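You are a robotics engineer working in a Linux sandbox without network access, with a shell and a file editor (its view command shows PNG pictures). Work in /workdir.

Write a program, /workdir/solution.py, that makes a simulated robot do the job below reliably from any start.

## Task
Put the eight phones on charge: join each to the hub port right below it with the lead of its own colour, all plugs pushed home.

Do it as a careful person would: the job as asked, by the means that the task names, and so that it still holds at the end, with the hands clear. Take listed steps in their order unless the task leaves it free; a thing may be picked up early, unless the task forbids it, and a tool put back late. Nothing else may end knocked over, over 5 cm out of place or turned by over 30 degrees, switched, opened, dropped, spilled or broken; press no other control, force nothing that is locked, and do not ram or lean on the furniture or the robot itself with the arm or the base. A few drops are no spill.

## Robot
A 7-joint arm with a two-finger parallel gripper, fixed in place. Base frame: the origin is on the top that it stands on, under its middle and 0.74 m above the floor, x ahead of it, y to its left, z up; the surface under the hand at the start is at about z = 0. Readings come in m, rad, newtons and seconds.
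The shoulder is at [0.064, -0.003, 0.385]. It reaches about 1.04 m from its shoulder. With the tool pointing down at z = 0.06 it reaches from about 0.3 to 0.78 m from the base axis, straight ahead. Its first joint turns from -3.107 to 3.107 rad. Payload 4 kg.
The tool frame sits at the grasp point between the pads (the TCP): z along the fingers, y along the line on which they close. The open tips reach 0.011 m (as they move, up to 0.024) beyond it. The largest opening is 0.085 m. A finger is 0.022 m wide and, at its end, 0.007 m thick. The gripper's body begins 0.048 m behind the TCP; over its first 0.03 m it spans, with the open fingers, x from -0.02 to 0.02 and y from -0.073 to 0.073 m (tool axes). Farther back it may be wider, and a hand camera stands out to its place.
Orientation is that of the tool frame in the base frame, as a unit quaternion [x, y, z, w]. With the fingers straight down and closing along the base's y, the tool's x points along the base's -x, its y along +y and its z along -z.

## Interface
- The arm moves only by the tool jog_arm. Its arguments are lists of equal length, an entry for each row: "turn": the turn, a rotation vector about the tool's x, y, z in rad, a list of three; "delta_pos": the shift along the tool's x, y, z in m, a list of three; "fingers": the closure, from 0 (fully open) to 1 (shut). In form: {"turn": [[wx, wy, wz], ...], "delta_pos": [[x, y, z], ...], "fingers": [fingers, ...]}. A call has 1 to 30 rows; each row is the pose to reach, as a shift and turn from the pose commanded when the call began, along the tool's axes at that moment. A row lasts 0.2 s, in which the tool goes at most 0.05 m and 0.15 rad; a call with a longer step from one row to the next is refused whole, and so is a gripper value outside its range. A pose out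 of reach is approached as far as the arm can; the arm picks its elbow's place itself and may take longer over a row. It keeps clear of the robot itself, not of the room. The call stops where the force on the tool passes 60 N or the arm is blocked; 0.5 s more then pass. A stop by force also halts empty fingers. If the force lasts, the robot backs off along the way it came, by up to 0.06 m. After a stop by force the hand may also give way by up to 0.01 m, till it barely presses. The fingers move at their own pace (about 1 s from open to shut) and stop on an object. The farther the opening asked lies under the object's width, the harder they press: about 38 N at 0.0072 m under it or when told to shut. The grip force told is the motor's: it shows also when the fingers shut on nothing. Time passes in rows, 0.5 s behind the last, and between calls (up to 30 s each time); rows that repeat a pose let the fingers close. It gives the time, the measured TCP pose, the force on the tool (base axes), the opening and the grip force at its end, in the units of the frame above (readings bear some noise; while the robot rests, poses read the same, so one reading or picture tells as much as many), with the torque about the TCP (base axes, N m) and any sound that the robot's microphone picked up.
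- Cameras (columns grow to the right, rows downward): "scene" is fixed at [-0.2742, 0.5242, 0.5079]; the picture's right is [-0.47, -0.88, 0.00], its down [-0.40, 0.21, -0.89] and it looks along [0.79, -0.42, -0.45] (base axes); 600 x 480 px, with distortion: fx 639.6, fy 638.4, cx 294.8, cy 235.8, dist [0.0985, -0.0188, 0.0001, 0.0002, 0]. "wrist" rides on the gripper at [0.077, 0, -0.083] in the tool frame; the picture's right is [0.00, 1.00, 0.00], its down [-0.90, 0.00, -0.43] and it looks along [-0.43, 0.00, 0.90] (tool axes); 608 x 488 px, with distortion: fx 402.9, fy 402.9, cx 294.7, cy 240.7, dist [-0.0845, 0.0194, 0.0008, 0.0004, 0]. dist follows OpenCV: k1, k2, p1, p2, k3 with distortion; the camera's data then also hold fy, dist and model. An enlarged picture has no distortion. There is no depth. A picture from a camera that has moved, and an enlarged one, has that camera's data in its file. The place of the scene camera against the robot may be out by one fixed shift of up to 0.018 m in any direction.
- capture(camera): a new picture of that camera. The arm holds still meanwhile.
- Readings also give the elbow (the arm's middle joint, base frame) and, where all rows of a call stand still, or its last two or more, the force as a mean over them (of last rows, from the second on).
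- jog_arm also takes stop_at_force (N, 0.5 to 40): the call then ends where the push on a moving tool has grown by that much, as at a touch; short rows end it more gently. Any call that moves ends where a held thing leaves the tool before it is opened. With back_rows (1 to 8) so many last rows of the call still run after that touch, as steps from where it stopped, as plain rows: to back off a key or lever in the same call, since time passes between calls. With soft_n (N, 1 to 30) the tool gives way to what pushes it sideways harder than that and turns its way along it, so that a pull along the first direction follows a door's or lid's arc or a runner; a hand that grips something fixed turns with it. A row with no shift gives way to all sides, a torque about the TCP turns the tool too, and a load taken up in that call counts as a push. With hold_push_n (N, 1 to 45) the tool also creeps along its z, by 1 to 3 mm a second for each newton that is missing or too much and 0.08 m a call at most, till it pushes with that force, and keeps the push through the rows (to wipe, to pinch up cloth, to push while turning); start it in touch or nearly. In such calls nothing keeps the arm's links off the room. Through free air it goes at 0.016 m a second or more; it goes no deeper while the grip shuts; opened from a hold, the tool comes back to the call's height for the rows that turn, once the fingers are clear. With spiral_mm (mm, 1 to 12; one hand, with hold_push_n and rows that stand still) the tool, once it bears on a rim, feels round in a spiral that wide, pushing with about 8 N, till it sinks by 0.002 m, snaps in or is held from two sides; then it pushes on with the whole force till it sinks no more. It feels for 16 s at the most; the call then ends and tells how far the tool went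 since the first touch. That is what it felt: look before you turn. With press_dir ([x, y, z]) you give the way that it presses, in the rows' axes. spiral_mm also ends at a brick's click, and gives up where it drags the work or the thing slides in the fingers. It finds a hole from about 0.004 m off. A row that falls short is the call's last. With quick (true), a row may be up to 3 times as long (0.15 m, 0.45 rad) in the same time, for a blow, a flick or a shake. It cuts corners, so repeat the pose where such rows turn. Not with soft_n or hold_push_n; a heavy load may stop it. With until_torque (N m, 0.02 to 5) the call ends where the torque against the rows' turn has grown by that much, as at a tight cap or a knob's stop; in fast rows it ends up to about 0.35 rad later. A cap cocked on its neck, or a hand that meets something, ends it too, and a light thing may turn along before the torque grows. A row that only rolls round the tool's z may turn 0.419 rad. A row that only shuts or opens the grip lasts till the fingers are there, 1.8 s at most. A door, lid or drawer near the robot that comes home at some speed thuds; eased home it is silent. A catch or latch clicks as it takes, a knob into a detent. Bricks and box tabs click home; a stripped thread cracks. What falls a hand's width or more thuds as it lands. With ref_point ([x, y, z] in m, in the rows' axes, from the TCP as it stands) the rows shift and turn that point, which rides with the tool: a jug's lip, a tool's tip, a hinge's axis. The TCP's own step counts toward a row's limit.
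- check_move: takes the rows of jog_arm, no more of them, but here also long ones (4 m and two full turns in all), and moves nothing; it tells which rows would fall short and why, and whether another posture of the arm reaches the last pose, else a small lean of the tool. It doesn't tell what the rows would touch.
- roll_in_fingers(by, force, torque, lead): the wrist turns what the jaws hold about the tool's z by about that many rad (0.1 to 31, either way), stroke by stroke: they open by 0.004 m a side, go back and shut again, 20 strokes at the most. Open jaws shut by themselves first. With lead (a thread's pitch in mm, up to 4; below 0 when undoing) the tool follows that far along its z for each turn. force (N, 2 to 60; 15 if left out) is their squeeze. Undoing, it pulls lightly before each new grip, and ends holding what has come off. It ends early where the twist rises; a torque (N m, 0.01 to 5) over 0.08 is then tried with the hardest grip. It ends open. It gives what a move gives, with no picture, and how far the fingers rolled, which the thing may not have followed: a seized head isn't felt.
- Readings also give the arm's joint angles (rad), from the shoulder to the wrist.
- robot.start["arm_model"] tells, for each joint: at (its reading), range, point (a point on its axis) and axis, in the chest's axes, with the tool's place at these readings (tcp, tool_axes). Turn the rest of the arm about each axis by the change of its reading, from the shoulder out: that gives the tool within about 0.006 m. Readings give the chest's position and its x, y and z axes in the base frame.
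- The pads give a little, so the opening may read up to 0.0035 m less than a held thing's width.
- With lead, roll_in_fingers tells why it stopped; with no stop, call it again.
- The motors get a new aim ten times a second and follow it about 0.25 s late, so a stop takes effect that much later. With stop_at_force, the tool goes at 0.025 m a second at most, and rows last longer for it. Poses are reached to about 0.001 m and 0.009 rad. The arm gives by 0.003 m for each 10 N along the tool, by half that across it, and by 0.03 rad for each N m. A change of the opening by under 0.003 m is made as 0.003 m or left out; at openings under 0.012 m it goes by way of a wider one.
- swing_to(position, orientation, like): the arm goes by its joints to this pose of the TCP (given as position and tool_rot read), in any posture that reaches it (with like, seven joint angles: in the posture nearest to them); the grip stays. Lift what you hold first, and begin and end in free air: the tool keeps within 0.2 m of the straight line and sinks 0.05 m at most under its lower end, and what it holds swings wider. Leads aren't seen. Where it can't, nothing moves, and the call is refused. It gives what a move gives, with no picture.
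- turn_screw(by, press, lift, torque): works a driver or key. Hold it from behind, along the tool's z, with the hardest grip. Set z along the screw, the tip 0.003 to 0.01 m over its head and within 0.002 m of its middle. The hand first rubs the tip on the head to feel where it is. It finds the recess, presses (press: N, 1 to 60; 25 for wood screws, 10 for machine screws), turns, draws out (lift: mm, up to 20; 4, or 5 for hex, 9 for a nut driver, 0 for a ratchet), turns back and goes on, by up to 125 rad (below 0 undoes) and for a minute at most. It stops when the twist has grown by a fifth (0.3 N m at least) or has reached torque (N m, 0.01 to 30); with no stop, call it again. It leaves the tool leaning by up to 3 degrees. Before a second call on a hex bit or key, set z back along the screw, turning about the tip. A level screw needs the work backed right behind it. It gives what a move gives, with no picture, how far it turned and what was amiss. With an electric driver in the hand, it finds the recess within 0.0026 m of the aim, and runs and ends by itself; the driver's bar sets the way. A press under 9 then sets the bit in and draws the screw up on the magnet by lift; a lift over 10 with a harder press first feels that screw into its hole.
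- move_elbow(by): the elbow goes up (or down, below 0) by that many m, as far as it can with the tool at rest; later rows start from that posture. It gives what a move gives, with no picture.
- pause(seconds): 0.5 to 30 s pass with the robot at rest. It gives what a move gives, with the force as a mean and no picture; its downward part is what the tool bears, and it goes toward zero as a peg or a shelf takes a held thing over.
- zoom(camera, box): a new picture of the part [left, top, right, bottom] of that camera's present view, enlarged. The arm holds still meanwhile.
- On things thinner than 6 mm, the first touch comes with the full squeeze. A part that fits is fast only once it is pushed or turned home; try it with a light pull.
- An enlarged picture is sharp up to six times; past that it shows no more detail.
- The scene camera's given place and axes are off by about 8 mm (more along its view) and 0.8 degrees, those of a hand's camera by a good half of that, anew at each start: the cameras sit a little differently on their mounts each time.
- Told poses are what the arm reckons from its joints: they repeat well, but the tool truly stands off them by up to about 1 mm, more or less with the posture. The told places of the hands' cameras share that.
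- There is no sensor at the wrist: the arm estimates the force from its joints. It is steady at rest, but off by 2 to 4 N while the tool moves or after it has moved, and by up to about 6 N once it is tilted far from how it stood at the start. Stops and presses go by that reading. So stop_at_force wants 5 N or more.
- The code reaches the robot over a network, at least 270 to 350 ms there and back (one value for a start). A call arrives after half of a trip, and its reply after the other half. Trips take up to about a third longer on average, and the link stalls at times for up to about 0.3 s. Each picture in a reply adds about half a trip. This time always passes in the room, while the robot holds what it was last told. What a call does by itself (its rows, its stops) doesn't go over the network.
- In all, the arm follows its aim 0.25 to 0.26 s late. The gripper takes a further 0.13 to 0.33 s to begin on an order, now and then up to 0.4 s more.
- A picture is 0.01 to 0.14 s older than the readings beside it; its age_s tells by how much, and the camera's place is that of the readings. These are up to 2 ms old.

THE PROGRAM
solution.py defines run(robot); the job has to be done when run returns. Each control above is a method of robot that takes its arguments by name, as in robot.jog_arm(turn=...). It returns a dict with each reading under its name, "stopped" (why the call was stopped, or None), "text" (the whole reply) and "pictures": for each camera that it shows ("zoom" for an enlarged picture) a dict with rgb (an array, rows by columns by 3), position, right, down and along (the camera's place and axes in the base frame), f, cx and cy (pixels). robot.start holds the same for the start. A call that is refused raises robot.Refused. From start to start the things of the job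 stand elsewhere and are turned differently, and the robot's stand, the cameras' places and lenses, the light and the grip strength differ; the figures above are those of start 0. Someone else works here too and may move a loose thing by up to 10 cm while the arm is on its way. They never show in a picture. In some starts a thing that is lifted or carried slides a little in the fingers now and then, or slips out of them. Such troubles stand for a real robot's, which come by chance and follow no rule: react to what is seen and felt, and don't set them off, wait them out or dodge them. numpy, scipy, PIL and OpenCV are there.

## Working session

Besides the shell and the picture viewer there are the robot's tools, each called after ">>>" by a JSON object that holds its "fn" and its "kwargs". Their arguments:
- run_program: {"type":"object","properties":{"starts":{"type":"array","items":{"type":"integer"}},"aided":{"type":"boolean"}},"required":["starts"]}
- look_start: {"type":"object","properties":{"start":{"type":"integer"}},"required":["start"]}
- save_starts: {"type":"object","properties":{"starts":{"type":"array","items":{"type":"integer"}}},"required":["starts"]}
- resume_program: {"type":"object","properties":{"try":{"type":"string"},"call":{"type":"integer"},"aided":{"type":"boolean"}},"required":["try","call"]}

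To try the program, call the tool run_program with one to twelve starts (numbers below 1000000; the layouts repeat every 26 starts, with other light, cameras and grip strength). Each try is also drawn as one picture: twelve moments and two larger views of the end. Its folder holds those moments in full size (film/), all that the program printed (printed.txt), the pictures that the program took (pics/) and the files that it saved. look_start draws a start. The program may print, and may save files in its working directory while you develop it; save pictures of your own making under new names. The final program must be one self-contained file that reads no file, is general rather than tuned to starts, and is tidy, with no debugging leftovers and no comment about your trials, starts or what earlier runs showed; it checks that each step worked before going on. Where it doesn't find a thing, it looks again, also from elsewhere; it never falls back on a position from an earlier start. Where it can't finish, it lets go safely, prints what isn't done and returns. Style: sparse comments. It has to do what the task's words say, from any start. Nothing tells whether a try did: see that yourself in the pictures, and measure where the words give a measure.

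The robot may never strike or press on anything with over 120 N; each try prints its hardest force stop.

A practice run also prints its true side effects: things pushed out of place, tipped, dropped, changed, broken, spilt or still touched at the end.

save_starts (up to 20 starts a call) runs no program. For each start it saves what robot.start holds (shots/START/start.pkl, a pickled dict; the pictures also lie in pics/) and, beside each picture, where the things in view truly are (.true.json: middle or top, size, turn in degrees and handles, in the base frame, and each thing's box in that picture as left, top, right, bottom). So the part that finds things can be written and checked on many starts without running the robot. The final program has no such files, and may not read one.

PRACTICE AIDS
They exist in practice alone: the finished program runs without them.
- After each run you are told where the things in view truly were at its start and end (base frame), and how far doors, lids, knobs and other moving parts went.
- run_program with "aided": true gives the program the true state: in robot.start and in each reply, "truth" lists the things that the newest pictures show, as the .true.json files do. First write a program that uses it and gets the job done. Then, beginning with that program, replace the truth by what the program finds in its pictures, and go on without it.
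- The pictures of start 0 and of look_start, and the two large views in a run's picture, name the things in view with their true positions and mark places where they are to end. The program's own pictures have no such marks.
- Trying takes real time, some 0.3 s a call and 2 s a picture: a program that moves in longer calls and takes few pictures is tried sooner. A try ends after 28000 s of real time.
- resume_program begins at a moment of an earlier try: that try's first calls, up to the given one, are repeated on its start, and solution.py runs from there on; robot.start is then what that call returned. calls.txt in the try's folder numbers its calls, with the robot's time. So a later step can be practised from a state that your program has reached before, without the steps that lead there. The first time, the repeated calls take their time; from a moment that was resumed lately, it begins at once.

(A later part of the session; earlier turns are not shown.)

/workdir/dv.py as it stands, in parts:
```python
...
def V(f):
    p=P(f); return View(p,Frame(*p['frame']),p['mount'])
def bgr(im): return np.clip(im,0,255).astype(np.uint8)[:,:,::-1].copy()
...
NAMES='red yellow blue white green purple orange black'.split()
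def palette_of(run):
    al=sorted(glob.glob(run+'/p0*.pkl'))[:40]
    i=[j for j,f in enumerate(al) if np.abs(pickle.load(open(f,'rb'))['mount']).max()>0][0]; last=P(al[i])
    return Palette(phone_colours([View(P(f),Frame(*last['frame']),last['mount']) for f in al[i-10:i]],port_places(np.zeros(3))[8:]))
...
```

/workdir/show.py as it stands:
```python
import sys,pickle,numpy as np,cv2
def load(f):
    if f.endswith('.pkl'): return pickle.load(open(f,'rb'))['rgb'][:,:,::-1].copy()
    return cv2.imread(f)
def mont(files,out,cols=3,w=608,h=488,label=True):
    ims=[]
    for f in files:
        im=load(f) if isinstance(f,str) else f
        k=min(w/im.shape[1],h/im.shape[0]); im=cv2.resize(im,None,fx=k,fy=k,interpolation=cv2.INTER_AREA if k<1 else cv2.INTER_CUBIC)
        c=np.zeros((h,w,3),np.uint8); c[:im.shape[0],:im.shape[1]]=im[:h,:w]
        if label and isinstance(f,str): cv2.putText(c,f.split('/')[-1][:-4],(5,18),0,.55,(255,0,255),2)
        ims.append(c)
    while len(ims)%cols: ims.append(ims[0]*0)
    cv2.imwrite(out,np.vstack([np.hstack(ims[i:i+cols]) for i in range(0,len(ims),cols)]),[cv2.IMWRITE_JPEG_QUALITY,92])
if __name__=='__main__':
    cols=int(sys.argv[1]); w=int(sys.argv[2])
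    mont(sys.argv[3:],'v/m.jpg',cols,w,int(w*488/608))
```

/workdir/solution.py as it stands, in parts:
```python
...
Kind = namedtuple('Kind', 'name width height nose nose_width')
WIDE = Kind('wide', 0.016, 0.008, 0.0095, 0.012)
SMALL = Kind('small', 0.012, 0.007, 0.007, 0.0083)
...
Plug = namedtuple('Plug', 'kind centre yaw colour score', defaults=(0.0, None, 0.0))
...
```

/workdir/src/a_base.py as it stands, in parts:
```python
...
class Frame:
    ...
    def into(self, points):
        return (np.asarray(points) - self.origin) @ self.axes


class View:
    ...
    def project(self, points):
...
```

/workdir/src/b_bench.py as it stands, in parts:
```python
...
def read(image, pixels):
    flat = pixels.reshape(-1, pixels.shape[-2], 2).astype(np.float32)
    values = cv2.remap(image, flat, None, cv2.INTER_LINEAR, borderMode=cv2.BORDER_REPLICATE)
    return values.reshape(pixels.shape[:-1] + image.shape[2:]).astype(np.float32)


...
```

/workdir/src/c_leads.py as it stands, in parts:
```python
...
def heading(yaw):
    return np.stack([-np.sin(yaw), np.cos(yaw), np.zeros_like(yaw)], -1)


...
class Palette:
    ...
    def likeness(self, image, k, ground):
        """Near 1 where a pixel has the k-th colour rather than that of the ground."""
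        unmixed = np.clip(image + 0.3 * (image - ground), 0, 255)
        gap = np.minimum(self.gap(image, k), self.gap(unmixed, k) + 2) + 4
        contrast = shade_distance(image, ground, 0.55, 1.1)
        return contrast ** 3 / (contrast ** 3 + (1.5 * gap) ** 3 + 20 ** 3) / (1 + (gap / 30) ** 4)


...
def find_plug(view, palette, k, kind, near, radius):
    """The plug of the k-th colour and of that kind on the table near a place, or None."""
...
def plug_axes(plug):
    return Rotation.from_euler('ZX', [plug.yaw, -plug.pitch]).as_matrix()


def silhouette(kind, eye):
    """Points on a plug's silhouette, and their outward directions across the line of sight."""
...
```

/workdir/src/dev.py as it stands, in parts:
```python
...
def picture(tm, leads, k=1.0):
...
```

```bash
cd /workdir && cat > t10.py <<'EOF'
from dv import *
import dv,re
dv.note=lambda *a:0
def sets():
    out=[]
    for s in (24,4,106):
        D='runs/028_start%d/'%s; pal=palette_of(D)
        for l in open(D+'log.txt'):
            if ' SET ' not in l: continue
            w=l.split(); n,k,kind=int(w[2]),int(w[3]),{'wide':WIDE,'small':SMALL}[w[4]]
            c=np.array([float(x) for x in re.findall(r'\((-?[\d.e-]+)\)',l)][:3])
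            vs=[V(D+'p%03d.pkl'%(n+j)) for j in (0,2,4)]
            ts=[t for v in vs[::-1] for t in v.picture['truth'] if t['name']=='%s %s plug'%(kind.name,NAMES[k])]
            tr=None
            if ts:
                t=ts[0]; fr=Frame(*vs[0].picture['frame'])
                tr=Plug(kind,fr.into(t['centre']),np.radians(t['yaw'])-fr.yaw,np.radians(90-t['tilt']))
                if kind is WIDE: tr=tr._replace(centre=tr.centre-0.001*plug_axes(tr)[:,1])
            out.append((s,n,k,kind,c,vs,pal,tr,ts[:1]))
    return out
if __name__=='__main__':
    ims=[]
    for s,n,k,kind,c,vs,pal,tr,ts in sets():
        if tr is None: continue
        print(s,n,NAMES[k],kind.name,tr.centre,round(np.degrees(tr.yaw)),round(np.degrees(tr.pitch)))
        if len(ims)==0: print(ts)
        v=vs[1+len(ims)%2]; im=bgr(v.rgb); A=plug_axes(tr); pts,_=silhouette(kind,(v.origin-tr.centre)@A)
        for u in v.project(tr.centre+pts@A.T): cv2.circle(im,tuple(np.round(u*8).astype(int)),8,(255,0,255),-1,cv2.LINE_AA,3)
        u=np.clip(v.project(tr.centre).astype(int),160,[448,328]); ims.append(im[u[1]-160:u[1]+160,u[0]-140:u[0]+140])
    mont(ims[:24:2],'v/m.jpg',4,364,416)
EOF
python3 t10.py
```

```text
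24 18 white wide [ 0.1096 -0.0765  0.0039] 5 0
[{'name': 'wide white plug', 'centre': [0.357, 0.276, 0.004], 'size': [0.016, 0.008, 0.038], 'yaw': 5.0, 'tilt': 90, 'foot_top_z': [0.0, 0.008]}]
24 46 yellow wide [ 0.2518 -0.0808  0.0039] 15 0
24 53 yellow wide [ 0.1989 -0.3017  0.005 ] -13 7
24 60 yellow small [ 0.2411 -0.3128  0.0039] 20 0
24 65 yellow wide [ 0.2002 -0.3077  0.0061] 6 12
24 70 red wide [ 0.0409 -0.0834  0.0039] 19 0
24 77 red wide [ 0.3989 -0.3021  0.006 ] -11 9
24 84 red small [ 0.4461 -0.3113  0.0039] 17 0
24 89 red wide [ 0.3992 -0.3051  0.0061] 6 14
4 18 white wide [ 0.0857 -0.0629  0.0041] 1 0
4 51 yellow wide [ 0.2465 -0.0559  0.0041] -9 0
4 58 yellow wide [ 0.1975 -0.3008  0.0063] -12 8
4 65 yellow small [ 0.2467 -0.3089  0.0041] 17 0
4 70 yellow wide [ 0.1988 -0.3028  0.0063] 6 13
106 18 white wide [ 0.1063 -0.0761  0.004 ] 3 0
106 51 yellow wide [ 0.2522 -0.1111  0.004 ] -1 0
106 58 yellow wide [ 0.1989 -0.3011  0.0052] -14 7
106 65 yellow small [ 0.2421 -0.3081  0.004 ] 19 0
106 70 yellow wide [ 0.1992 -0.3041  0.0063] 6 13
106 75 red wide [ 0.0393 -0.064   0.004 ] 6 0
106 82 red wide [ 0.398  -0.3012  0.0062] -8 10
106 89 red small [ 0.4491 -0.3132  0.004 ] 11 0
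106 94 red wide [ 0.3992 -0.3051  0.0073] 5 15
```

View /workdir/v/m.jpg

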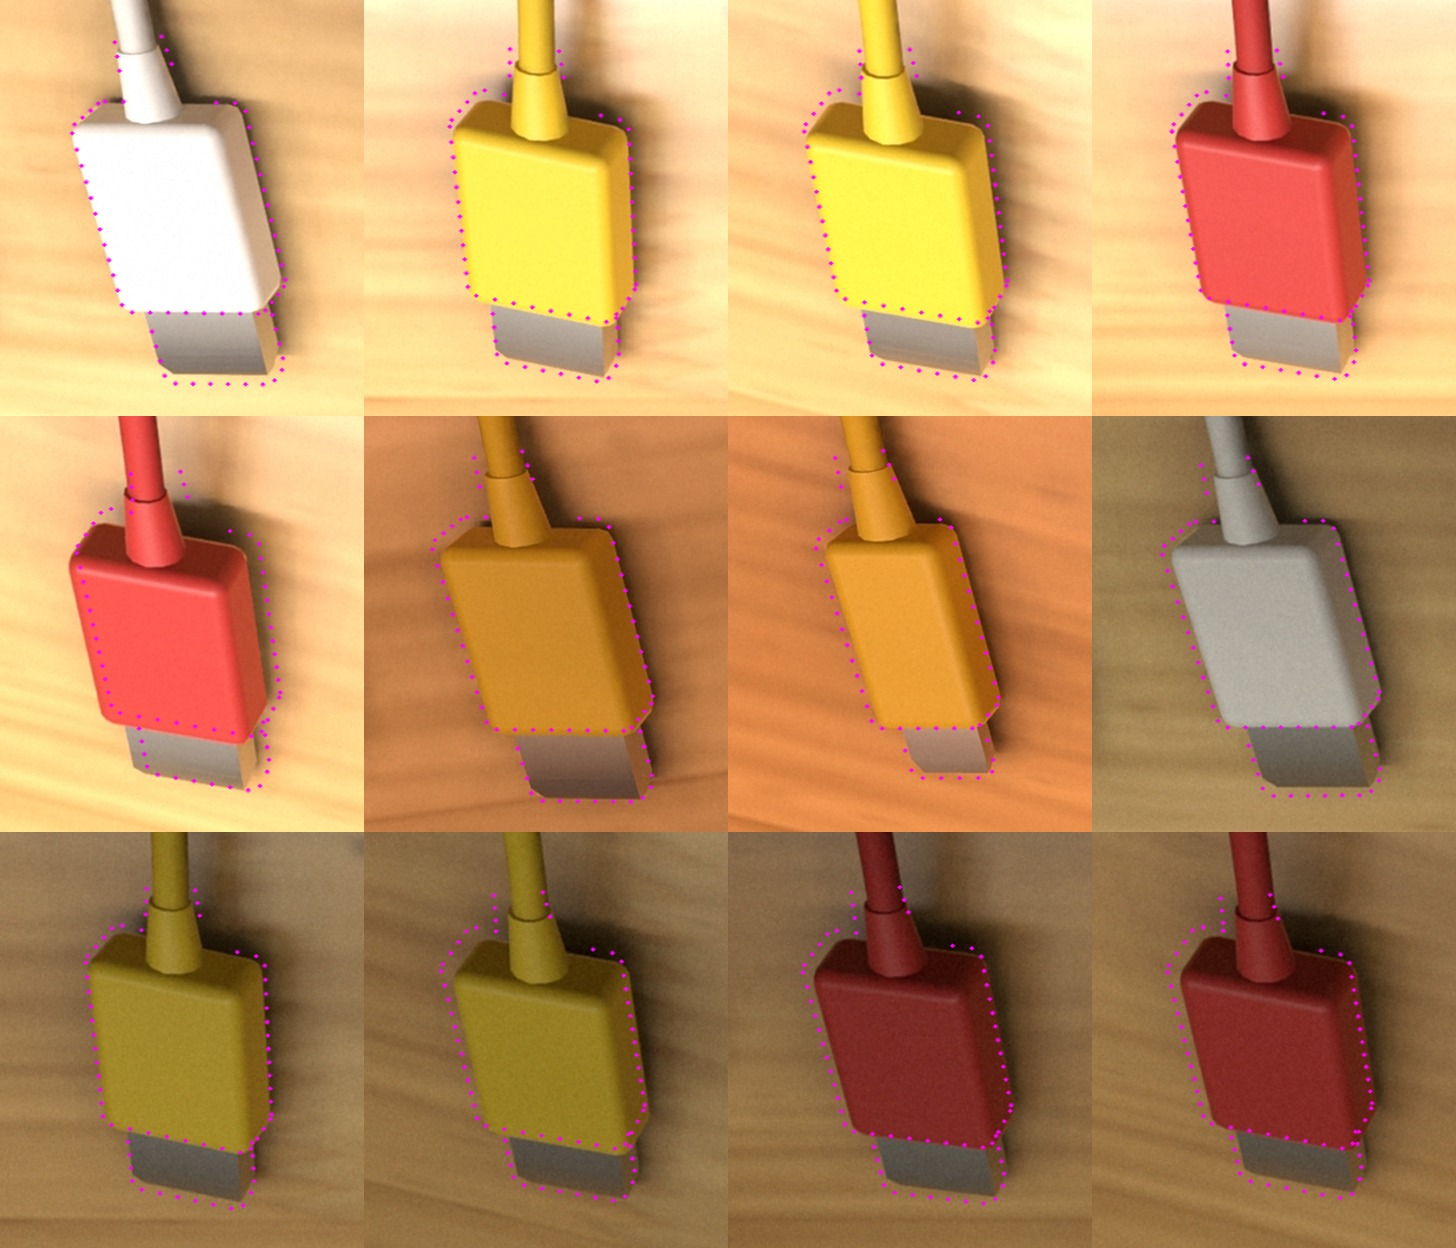

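```bash
cd /workdir && cat > t11.py <<'EOF'
from t10 import *
DIM=dict(body=0.021,round=0.001,wn=0.009,sn=0.0065,b0=0.0029,b1=0.0023,ww=0.016,wh=0.008,sw=0.012,sh=0.007,wnw=0.012,wnh=0.0045,snw=0.0083,snh=0.0025)
def dims(kind):
    d=DIM; c=kind.name[0]
    return Kind(kind.name,d[c+'w'],d[c+'h'],d[c+'n'],d[c+'nw'],d[c+'nh'])
def sil(kind, eye):
    kind=dims(kind); B=DIM['body']
    edges = [([0, -B / 2 - back, 0], Y, side * X, DIM['b0']+(DIM['b1']-DIM['b0'])*back/0.008, 1)
             for side in (-1, 1) for back in (0.004, 0.0055, 0.007)]
    for middle, size, radius, painted in (
            (np.zeros(3), [kind.width, B, kind.height], DIM['round'], 1),
            ((B + kind.nose) / 2 * Y, [kind.nose_width, kind.nose, kind.nose_height], 0.0, 0)):
        half = np.array(size) / 2
        for signs in np.ndindex(3, 3, 3):
            signs = np.array(signs) - 1
            if np.abs(signs).sum() == 2 and (signs * (eye - middle) > half).sum() == 1:
                along = 1.0 - np.abs(signs)
                reach = half @ along - 0.001
                edges += [(middle + signs * (half - radius) + t * along, along, signs, radius, painted)
                          for t in np.linspace(-reach, reach, int(reach / 0.0009) + 1)]
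    points, along, side, radius, painted = map(np.array, zip(*edges))
    outward = np.cross(along, eye - points)
    outward *= np.sign((outward * side).sum(1))[:, None] / np.linalg.norm(outward, axis=1)[:, None]
    behind_boot = (np.abs(points[:, 1] + B / 2) < 0.002) & (np.abs(points[:, 0]) < 0.004)
    behind_body = np.abs(points[:, 1] - B / 2 - 0.0012) < 0.0015
    shown = ~(behind_boot | behind_body)
    return (points + radius[:, None] * outward)[shown], outward[shown], painted[shown]
W=dict(like=0.5,c0=0.8)
def layers(view,palette,k):
    rgb=cv2.GaussianBlur(view.rgb.astype(np.float32),(0,0),1.2)
    return np.dstack([np.sqrt(rgb),palette.likeness(rgb,k,np.median(rgb[::8,::8],(0,1)))]).astype(np.float32)
def scores(views,images,kind,centre,axes,moves,gap):
    total=0
    turns=axes@Rotation.from_rotvec(moves[:,3:]).as_matrix(); centres=centre+moves[:,:3]@axes.T
    for view,image in zip(views,images):
        points,outward,painted=sil(kind,(view.origin-centre)@axes)
        at=view.project(centres[:,None]+points@turns.transpose(0,2,1))
        step=view.project(centre+(points+gap*outward)@axes.T)-view.project(centre+points@axes.T)
        inside,outside=read(image,at-step),read(image,at+step)
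        change=np.linalg.norm((inside-outside)[...,:3],axis=2)
        total=total+(change/(change+W['c0'])+W['like']*painted*(inside-outside)[...,3]).mean(1)
    return total/len(views),centres,turns
def fit(views,palette,k,plug,spread,sched=((0.0015,1500),(0.0012,800),(0.001,600),(0.0007,500),(0.0005,500),(0.0004,400),(0.0003,400),(0.0003,400))):
    random=np.random.default_rng(0); images=[layers(v,palette,k) for v in views]
    centre,axes,width=plug.centre,plug_axes(plug),np.diag(spread)
    for gap,n in sched:
        moves=random.standard_normal((n,6))@width
        score,centres,turns=scores(views,images,plug.kind,centre,axes,moves,gap)
        best=np.argsort(score)[-n//16:]
        move=moves[best].mean(0); width=np.linalg.cholesky(np.cov(moves[best].T)).T*1.15
        centre,axes=centre+axes@move[:3],axes@Rotation.from_rotvec(move[3:]).as_matrix()
    yaw,lift,roll=Rotation.from_matrix(axes).as_euler('ZXY')
    return plug._replace(centre=centre,yaw=float(yaw),pitch=-float(lift),score=float(score.max())),axes,roll
def overlay(v,kind,centre,axes):
    im=bgr(v.rgb); pts=sil(kind,(v.origin-centre)@axes)[0]
    for u in v.project(centre+pts@axes.T): cv2.circle(im,tuple(np.round(u*8).astype(int)),12,(255,0,255),-1,cv2.LINE_AA,3)
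    u=np.clip(v.project(centre).astype(int),160,[448,328]); return im[u[1]-160:u[1]+160,u[0]-140:u[0]+140]
if __name__=='__main__':
    ims=[]; E=[]; R=[]
    for s,n,k,kind,c,vs,pal,tr,ts in sets():
        p=find_plug(vs[0],pal,k,kind,c,0.02)
        if p is None: print(s,n,'not found'); continue
        t0=time.time(); q,A,roll=fit(vs[1:],pal,k,p._replace(centre=p.centre+0.0005*Z-0.001*heading(p.yaw),pitch=0.08),[.001,.003,.0012,.12,.06,.08]); t0=time.time()-t0
        txt=''; R.append((s,n,q,A))
        if tr:
            e=np.r_[(q.centre-tr.centre)*1000,np.degrees(q.yaw-tr.yaw),np.degrees(q.pitch-tr.pitch)]; E.append(e); txt=str(np.round(e,1))
        print(s,n,NAMES[k],kind.name,'%.2f %.2f'%(p.score,q.score),'z%.1f pitch %.1f roll %.0f'%(q.centre[2]*1000,np.degrees(q.pitch),np.degrees(roll)),np.round((p.centre-q.centre)[:2]*1000,1),txt)
        if not tr: ims.append(overlay(vs[1+len(ims)%2],kind,q.centre,A))
    E=np.array(E); print(E.mean(0),E.std(0),t0)
    pickle.dump([(s,n,q.centre,A) for s,n,q,A in R],open('fits.pkl','wb'))
    mont(ims[:21],'v/m.jpg',7,210,240)
EOF
python3 t11.py
```

```text
24 18 white wide 0.82 0.85 z4.7 pitch 1.1 roll 1 [ 0.4 -0.9] [-0.   0.1  0.8  0.5  1.1]
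24 27 black wide 0.83 0.98 z3.8 pitch -0.8 roll 2 [ 0.  -0.4] 
24 34 black wide 0.83 0.87 z5.0 pitch 7.3 roll 3 [-0.  -0.8] 
24 41 black wide 0.80 0.94 z5.9 pitch 13.5 roll -1 [-0.1 -0.3] 
24 46 yellow wide 0.79 0.99 z4.0 pitch 0.4 roll 4 [ 0.5 -0.9] [0.1 0.5 0.1 0.5 0.4]
24 53 yellow wide 0.76 0.99 z5.3 pitch 8.2 roll 1 [-0.3 -0.1] [ 0.1  0.9  0.3 -0.5  1.2]
24 60 yellow small 0.74 1.03 z3.5 pitch -0.1 roll 1 [ 0.5 -1. ] [ 0.1  1.1 -0.4  0.2 -0.1]
24 65 yellow wide 0.74 1.05 z6.3 pitch 13.1 roll 1 [-0.2  0.1] [0.  0.9 0.2 0.1 1.1]
24 70 red wide 0.81 0.99 z3.5 pitch 0.1 roll 4 [ 0.5 -0.9] [-0.3  0.8 -0.3 -0.4  0.1]
24 77 red wide 0.76 1.02 z5.8 pitch 9.7 roll 1 [-0.1 -0.1] [ 0.3  0.9 -0.2 -0.3  0.7]
24 84 red small 0.74 1.06 z4.0 pitch -0.0 roll 2 [ 0.2 -0.4] [ 0.4  1.4  0.1 -0.4 -0. ]
24 89 red wide 0.72 1.03 z6.9 pitch 14.4 roll 1 [ 0.1 -0.2] [0.8 1.3 0.7 0.2 0.4]
4 18 white wide 0.84 0.91 z4.3 pitch 0.3 roll 0 [ 0.6 -0.8] [-0.3  0.5  0.2  0.2  0.3]
4 27 black wide 0.83 0.97 z4.0 pitch -1.8 roll -3 [ 0.3 -0.7] 
4 34 black wide 0.82 0.94 z5.6 pitch 8.0 roll 0 [-0.  -0.2] 
4 41 black small 0.81 0.98 z3.3 pitch -2.1 roll 2 [-0.2  0.2] 
4 46 black wide 0.78 0.95 z6.5 pitch 12.9 roll -1 [ 0.1 -0.2] 
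4 51 yellow wide 0.82 0.98 z4.0 pitch 0.2 roll 1 [ 0.1 -0.9] [ 0.1  1.  -0.1 -0.2  0.2]
4 58 yellow wide 0.73 0.97 z5.7 pitch 8.4 roll -1 [ 0.  -0.1] [-0.2  0.8 -0.6  0.   0.4]
4 65 yellow small 0.82 1.00 z3.7 pitch -0.3 roll 1 [ 0.7 -1. ] [-0.4  0.4 -0.4 -0.4 -0.3]
4 70 yellow wide 0.75 0.99 z6.6 pitch 13.6 roll 0 [-0.2  0. ] [-0.3  0.4  0.2 -0.1  0.6]
106 18 white wide 0.82 0.88 z3.7 pitch 0.3 roll 0 [ 0.1 -1.5] [-0.4  0.4 -0.3 -0.4  0.3]
106 27 black wide 0.80 0.93 z3.1 pitch -1.8 roll -1 [ 0.1 -1.1] 
106 34 black wide 0.80 0.91 z4.9 pitch 8.5 roll 0 [ 0.1 -0.7] 
106 41 black small 0.56 0.63 z5.3 pitch 1.3 roll 2 [ 0.5 -0.2] 
106 46 black wide 0.77 0.92 z5.9 pitch 13.2 roll -1 [ 0.2 -0. ] 
106 51 yellow wide 0.76 0.90 z3.6 pitch -0.1 roll 0 [ 0.4 -1.1] [-0.7  0.5 -0.5  0.2 -0.1]
106 58 yellow wide 0.73 0.90 z5.3 pitch 7.7 roll 1 [-0.6 -1.6] [0.  0.5 0.1 0.2 0.7]
106 65 yellow small 0.76 0.95 z2.9 pitch -1.3 roll -1 [ 0.9 -1.1] [-1.5  0.6 -1.2 -0.6 -1.3]
106 70 yellow wide 0.71 0.94 z5.7 pitch 12.9 roll 0 [ 0.  -0.6] [-0.7  1.2 -0.6 -0.4 -0.1]
106 75 red wide 0.80 0.97 z3.5 pitch -0.1 roll 1 [ 0.2 -1. ] [-0.8  1.2 -0.5 -0.2 -0.1]
106 82 red wide 0.73 0.90 z5.4 pitch 10.6 roll -1 [ 0.3 -0.5] [-0.2  0.7 -0.8 -0.5  0.6]
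106 89 red small 0.76 0.94 z2.9 pitch -2.0 roll -1 [ 0.2 -1.3] [-0.6  1.7 -1.2  0.3 -2. ]
106 94 red wide 0.71 0.92 z6.1 pitch 14.8 roll -2 [ 0.1 -0.5] [-0.4  0.7 -1.2 -0.2 -0.2]
[-0.226   0.8031 -0.241  -0.0972  0.1709] [0.4658 0.3821 0.5373 0.3234 0.6979] 0.13572430610656738
```

View /workdir/v/m.jpg

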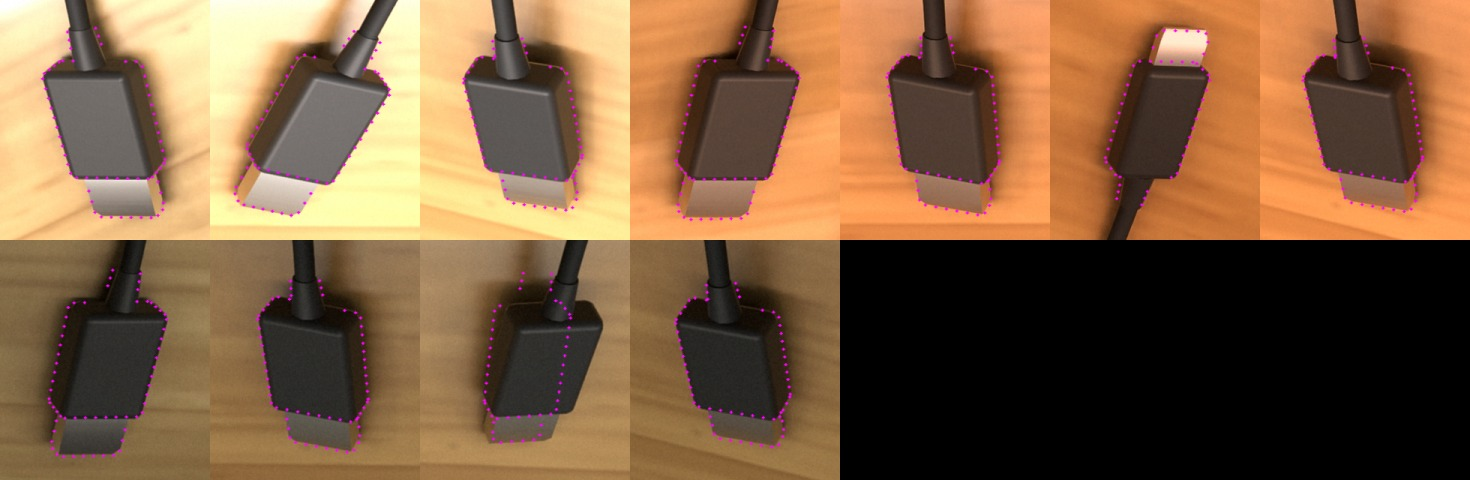

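```bash
cd /workdir && cat > t12.py <<'EOF'
from t11 import *
S=[x for x in sets()]; F={(s,n):(c,A) for s,n,c,A in pickle.load(open('fits.pkl','rb'))}
items=[]
for s,n,k,kind,c,vs,pal,tr,ts in S:
    if (s,n)==(106,41) or (s,n) not in F or k==7: continue
    items.append((kind,vs[1:],[layers(v,pal,k) for v in vs[1:]],*F[s,n]))
def total(kinds):
    out=[]
    for kind,vs,ims,c,A in items:
        if kind not in kinds: continue
        r=np.random.default_rng(0); w=np.array([.0002,.0004,.0003,.015,.01,.015]); m=np.zeros(6)
        for it in range(4):
            mv=m+w*r.standard_normal((120,6)); sc=scores(vs,ims,kind,c,A,mv,0.00025)[0]; b=mv[np.argsort(sc)[-12:]]; m,w=b.mean(0),b.std(0)*1.1
        out.append(scores(vs,ims,kind,c,A,m[None],0.00025)[0][0])
    return np.mean(out)
for rep in range(2):
  for key in ('body','wn','sn','round','b0','b1','ww','wh','sw','sh','wnw','wnh','snw','snh'):
    kinds=(WIDE,) if key[0]=='w' else (SMALL,) if key[0]=='s' else (WIDE,SMALL)
    base=DIM[key]; r=[]
    for d in (-.0006,-.0003,0,.0003,.0006):
        DIM[key]=base+d; r.append(total(kinds))
    DIM[key]=round(base+(-.0006,-.0003,0,.0003,.0006)[int(np.argmax(r))],5)
    if rep: print(key,DIM[key],np.round(r,3))
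EOF
time python3 t12.py
```

```text
body 0.0216 [0.912 0.941 0.963 0.965 0.951]
wn 0.0084 [0.945 0.959 0.96  0.949 0.926]
sn 0.0059 [0.971 0.984 0.983 0.969 0.94 ]
round 0.0013 [0.898 0.939 0.965 0.958 0.918]
b0 0.0023 [0.953 0.96  0.965 0.964 0.955]
b1 0.0023 [0.941 0.964 0.965 0.945 0.924]
ww 0.016 [0.919 0.957 0.96  0.928 0.897]
wh 0.008 [0.936 0.955 0.96  0.952 0.932]
sw 0.012 [0.938 0.981 0.984 0.958 0.944]
sh 0.0067 [0.977 0.987 0.984 0.97  0.964]
wnw 0.012 [0.947 0.957 0.96  0.957 0.951]
wnh 0.0042 [0.96  0.959 0.96  0.958 0.953]
snw 0.008 [0.978 0.986 0.987 0.982 0.972]
snh 0.0031 [0.981 0.985 0.987 0.987 0.984]
real	0m32.148s
user	0m31.733s
sys	0m0.343s
```

```bash
cd /workdir
python3 - <<'EOF'
from dv import *
import json
for d in sorted(glob.glob('runs/017_start*')+glob.glob('runs/027_start*')):
    fs=sorted(glob.glob(d+'/p0*.pkl'))[:30]; p=pickle.load(open(fs[-1],'rb')); print(d,p['frame'])
for s in range(26):
    T={}
    for f in glob.glob('shots/%d/**/*.true.json'%s,recursive=True):
        j=json.load(open(f)); j=j if isinstance(j,list) else j.get('things',j)
        for t in j: T[t['name']]=t
    if s==0: print([(n,t.get('centre')) for n,t in T.items() if 'plug' not in n])
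    ps=np.array([t['centre'] for n,t in T.items() if 'plug' in n]); st=pickle.load(open('shots/%d/start.pkl'%s,'rb'))
    print(s,len(ps),ps.min(0)[:2] if len(ps) else '',ps.max(0)[:2] if len(ps) else '',np.round(st['position'],3))
EOF
```

```text
runs/017_start0 (array([ 0.2475,  0.3519, -0.0001]), -0.0014660464420057262)
runs/017_start10 (array([ 0.3881,  0.0388, -0.    ]), -0.7845218863503711)
runs/017_start106 (array([ 0.2469,  0.3522, -0.    ]), 0.0004095243763127055)
runs/017_start12 (array([ 0.2966,  0.352 , -0.0003]), 0.0005179321296848612)
runs/017_start13 (array([0.2472, 0.3522, 0.0001]), 0.001747847216668442)
runs/017_start22 (array([0.2962, 0.3513, 0.0002]), 0.0012766145674377948)
runs/017_start24 (array([0.2471, 0.3515, 0.0002]), 0.0017631480013705597)
runs/017_start4 (array([ 0.2473,  0.3518, -0.0002]), 0.00016088715268095243)
runs/017_start7 (array([ 0.2969,  0.3518, -0.0005]), -0.0010365638811604678)
runs/017_start86 (array([ 0.2465,  0.3016, -0.0003]), 0.0019813617009909255)
runs/027_start0 (array([ 0.2475,  0.3518, -0.0001]), -0.00156689456585836)
runs/027_start1 (array([ 0.2466,  0.3512, -0.0003]), 9.160809054522072e-07)
runs/027_start2 (array([ 0.2474,  0.3516, -0.    ]), -0.00027730818897665825)
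runs/027_start3 (array([0.2473, 0.3016, 0.0001]), -0.0007795746842076076)
[('red charging lead', [0.296, 0.216, 0.002]), ('yellow charging lead', [0.517, 0.221, 0.002]), ('blue charging lead', [0.253, 0.135, 0.002]), ('white charging lead', [0.376, 0.222, 0.002]), ('green charging lead', [0.621, 0.154, 0.003]), ('purple charging lead', [0.675, 0.236, 0.002])]
0 10 [0.225 0.202] [0.668 0.292] [0.305 0.45  0.268]
1 10 [0.224 0.206] [0.67  0.296] [0.202 0.367 0.358]
2 10 [0.211 0.219] [0.658 0.294] [0.359 0.287 0.355]
3 10 [0.209 0.177] [0.67  0.252] [ 0.449 -0.099  0.359]
4 10 [0.215 0.221] [0.672 0.297] [0.145 0.398 0.359]
5 10 [0.316 0.165] [0.721 0.235] [ 0.543 -0.017  0.309]
6 10 [0.271 0.165] [0.711 0.264] [0.49  0.03  0.323]
7 10 [0.262 0.194] [0.711 0.27 ] [0.483 0.269 0.328]
8 10 [0.211 0.18 ] [0.666 0.249] [0.305 0.358 0.281]
9 10 [0.261 0.227] [0.731 0.311] [0.543 0.033 0.306]
10 10 [ 0.323 -0.325] [ 0.56  -0.007] [ 0.37  -0.376  0.347]
11 10 [0.26  0.206] [0.718 0.284] [ 0.54  -0.063  0.296]
12 10 [0.268 0.196] [0.716 0.308] [ 0.521 -0.154  0.27 ]
13 10 [0.276 0.205] [0.672 0.298] [0.487 0.225 0.314]
14 10 [0.206 0.2  ] [0.669 0.282] [0.176 0.49  0.282]
15 10 [0.205 0.231] [0.669 0.312] [0.362 0.314 0.355]
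16 10 [0.256 0.215] [0.723 0.316] [0.445 0.362 0.363]
17 10 [0.25  0.204] [0.709 0.313] [0.479 0.255 0.364]
18 10 [ 0.234 -0.308] [ 0.549 -0.002] [0.546 0.179 0.302]
19 10 [0.31  0.209] [0.718 0.306] [0.147 0.436 0.315]
20 10 [0.257 0.231] [0.721 0.293] [0.281 0.377 0.268]
21 10 [0.206 0.233] [0.669 0.299] [0.261 0.476 0.298]
22 10 [0.296 0.209] [0.703 0.306] [0.451 0.087 0.366]
23 10 [0.289 0.219] [0.723 0.304] [ 0.54  -0.067  0.259]
24 10 [0.213 0.223] [0.682 0.279] [0.426 0.337 0.327]
25 10 [0.261 0.224] [0.722 0.31 ] [0.442 0.304 0.301]
```

```bash
cd /workdir && ls runs/027_start0/map* | head -3 && python3 - <<'EOF'
import cv2,glob,numpy as np
ims=[cv2.imread(sorted(glob.glob('runs/027_start%d/map*'%s))[0]) for s in range(4)]
cv2.imwrite('v/m.jpg',np.vstack([np.hstack(ims[:2]),np.hstack(ims[2:])]))
EOF
```

```text
runs/027_start0/map017.jpg
runs/027_start0/map023.jpg
runs/027_start0/map034.jpg
```

View /workdir/v/m.jpg

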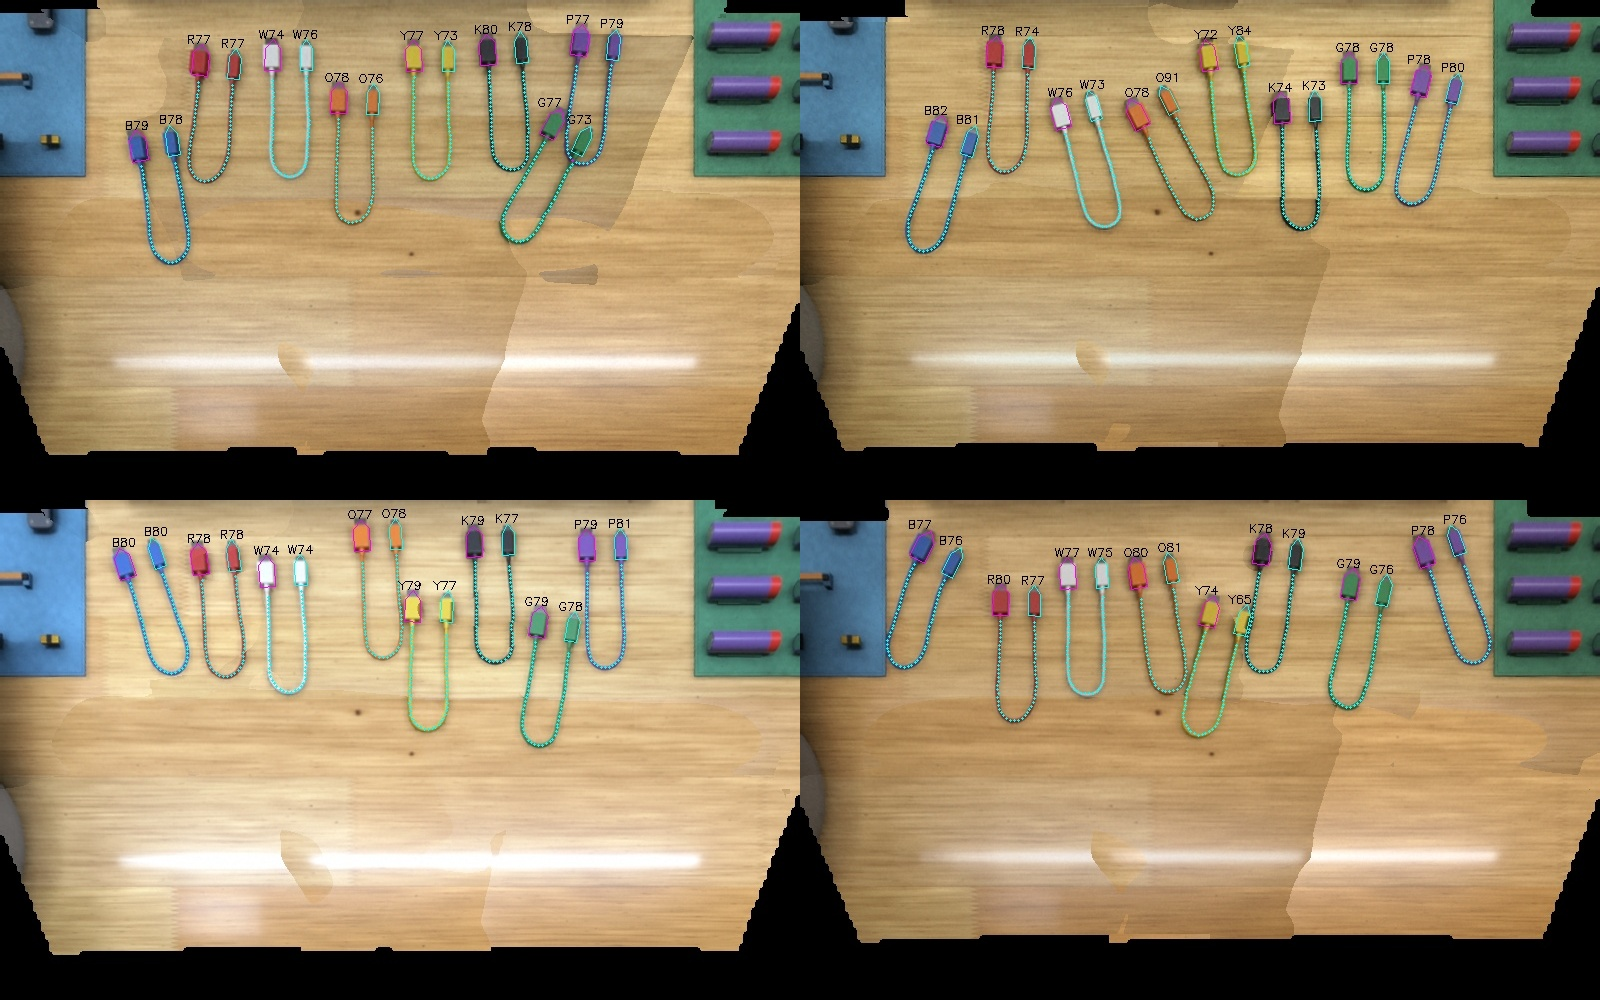

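```bash
cd /workdir && cat sm.py lg.py; python3 sm.py 027; sed -n 1,40p runs/027_start0/log.txt | cut -c1-200
```

```text
import sys,glob,re
for d in sorted(glob.glob('runs/%s_*'%sys.argv[1])):
    k=0; out=[]
    for l in open(d+'/log.txt'):
        if '=== port' in l: k=int(l.split()[3])
        if 'close small' in l:
            v=[float(x) for x in re.findall(r'-?\d+\.\d*',l)]
            out.append('%d:(%.0f,%.0f,%.0f)'%(k,(v[0]-k*.066)*1000,v[1]*1000,v[3]*57.3))
    print(d[5:],' '.join(out))
import sys,glob,re
# brief digest of runs: lg.py [runprefix]
pre=sys.argv[1] if len(sys.argv)>1 else sorted(glob.glob('runs/*'))[-1].split('/')[1][:3]
for d in sorted(glob.glob('runs/%s_*'%pre),key=lambda d:int(d.split('start')[1])):
    L=open(d+'/log.txt').read().split('\n'); out=[]
    for l in L:
        m=re.match(r'\[(\d+)\|(\d+)\] +(.*)',l)
        if not m:
            if l and not l.startswith(' '): out.append('\n   '+l[:150])
            continue
        c,p,t=m.groups()
        if t.startswith('=== port'): out.append(' |%s:'%t.split()[2])
        elif t.startswith('park'): out.append(' p'+t.split()[1])
        elif t.startswith('!'):
            if "['heard: snap']" in t and 'None' in t: out.append('*')
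            elif 'changed by as much' in t: out.append('~')
            else: out.append(' {%s|%s %s}'%(c,p,re.sub(r'jog_arm|stopped in row|None','',t)[1:90].strip()))
        elif t.startswith('SETBACK'): out.append(' <%s|%s %s>'%(c,p,t[10:40]))
        elif t.startswith('before TRUE'):
            v=[float(x) for x in re.findall(r'-?\d+\.?\d*',t)]
            if abs(v[1]-.7)>1.6 or abs(v[2])>1.4 or abs(v[4]-90)>2: out.append(' (%s y%.1f z%.1f t%d)'%(p,v[1],v[2],v[4]))
        elif t.startswith('EV'): out.append(' [%s|%s %s]'%(c,p,t[3:80]))
    print(d[5:], re.findall(r'\[(\d+\|\d+)\]',' '.join(L))[-1], ''.join(out))
027_start0 0:(73,-61,-33) 1:(33,-20,11) 2:(54,-52,-19) 3:(57,-62,-20) 4:(66,-110,-60) 5:(80,-72,-43) 6:(62,-75,-39) 7:(55,-31,-10)
027_start1 0:(76,-68,-39) 1:(22,-18,18) 2:(54,-53,-17) 3:(68,-76,-40) 4:(79,-66,-39) 5:(84,-85,-51) 6:(59,-60,-26)
027_start2 0:(78,-71,-41) 1:(49,-43,-13) 2:(58,-26,-6) 3:(51,-46,-15) 5:(88,-155,-93) 6:(-25,-49,71) 7:(62,-69,-23)
027_start3 0:(79,-78,-48) 1:(71,-51,-29) 2:(69,-62,-33) 3:(66,-70,-35) 4:(42,-24,-0) 5:(93,-132,-79) 6:(73,-35,-36) 7:(58,-92,-40)
[2|1] rack 0.5383 [0.1829 0.3507 0.    ] 0.0000
[4|2] rack 0.7509 [0.0674 0.0024 0.    ] 0.0000
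[24|12] calib [ 0.0037 -0.0014 -0.0106 -0.0006  0.0006  0.0051  0.2475  0.3518 -0.0001 -0.0016 -0.     -0.0001  0.    ] [2, 5, 5, 6, 6, 5, 4, 2, 2, 3, 3, 5, 3, 5, 4, 2] [ 0.1228 -0.0689  0.0038 -0.083
[24|12] === port 0 42.6000
[35|17] scan {0: 2, 1: 2, 2: 2, 3: 2, 4: 2, 5: 2, 6: 2, 7: 2} map017
[35|17] park 2 6 [ 0.24 -0.41  0.  ] 0.0000
[38|18] shift 0.9832 0.0687
[41|18] grip cable 0.0008 [-0.5991 -0.6009  1.1   ] [ 0.5453 -0.4156  0.4625] [ 0.2  1.  -0.6  2.4  1.6  0.6 -0.9]
[59|23] scan {0: 2, 1: 2, 2: 2, 3: 2, 4: 2, 5: 2, 6: 2, 7: 2} map023
[61|24] close wide [ 0.0397 -0.066   0.004 ] -0.1089 0.1500 (array([-0.,  0.,  0.]), -0.1, np.float64(0.82)) TRUE[-0.3  0.3  0.1] dyaw -0 tilt 90
[64|24] grip wide 0.0160 [-0.9033  2.0986  2.6   ] [0.1651 0.1082 0.0969] [ 0.7  0.9 -0.1  2.3  0.1 -0.1 -2.5]
[70|25] before TRUE[-0.7  0.3 -0. ] dyaw 0 tilt 90
[71|25]   push -0.0020 7.2000 6.9000 False
[72|25]   push 0.0020 12.6000 4.8000 False
[73|25]   push 0.0055 15.6000 4.0000 False
[74|25]   ! jog_arm None ['heard: snap']
[74|25]   push 0.0090 15.7000 -0.1000 True
[81|27] close small [ 0.073  -0.061   0.0035] -0.5836 0.1500 (array([ 0.0002, -0.0003,  0.    ]), -0.58, np.float64(0.77)) TRUE[-0.9  0.2  0.6] dyaw 0 tilt 90
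[84|27] grip small 0.0120 [-3.0036  2.2953  2.1   ] [0.1757 0.5263 0.1969] [ 0.7  0.9 -0.1  2.2 -0.3 -0.1 -2.6]
[88|28] before TRUE[0.1 0.6 0.4] dyaw 0 tilt 90
[89|28]   push -0.0020 6.1000 4.9000 False
[90|28]   push 0.0020 9.7000 3.3000 False
[91|28]   ! jog_arm None ['heard: snap']
[91|28]   push 0.0055 10.7000 -0.9000 True
[92|28]   push 0.0090 15.6000 -1.2000 True
[97|29] === port 1 180.5000
[109|34] scan {1: 2, 2: 2, 3: 2, 4: 2, 5: 2, 6: 2, 7: 2} map034
[109|34] park 3 5 [ 0.16 -0.41  0.  ] 0.0000
[112|35] shift 0.9450 0.0940
[115|35] grip cable 0.0013 [ 0.8005 -0.2987  2.6   ] [-0.1931  0.091   0.4969] [ 0.2  1.1 -0.7  1.9  1.1  0.8 -0.4]
[133|40] scan {1: 2, 2: 2, 3: 2, 4: 2, 5: 2, 6: 2, 7: 2} map040
[133|40] park 6 4 [ 0.38 -0.41  0.  ] 0.0000
[136|41] shift 0.8772 0.0685
[139|41] grip cable 0.0008 [-0.2994 -0.4005  0.3   ] [ 0.3769 -0.0781  0.1969] [-0.   1.1 -0.7  1.8  1.1  0.8 -0.2]
[157|46] scan {1: 2, 2: 2, 3: 2, 4: 2, 5: 2, 6: 2, 7: 2} map046
[159|47] close wide [ 0.2527 -0.0622  0.004 ] 0.0380 0.1500 (array([-0.0002,  0.0003,  0.    ]), -0.0, np.float64(0.83)) TRUE[0.1 0.5 0.1] dyaw 0 tilt 90
[162|47] grip wide 0.0160 [-2.1023  1.4967  1.3   ] [ 0.0727 -0.0735 -0.1031] [ 0.3  1.  -0.2  1.6  0.2  0.4 -2.2]
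[168|48] before TRUE[-0.3  0.9  0.3] dyaw 0 tilt 90
[169|48]   push -0.0020 8.8000 7.1000 False
[170|48]   push 0.0020 9.8000 5.5000 False
```

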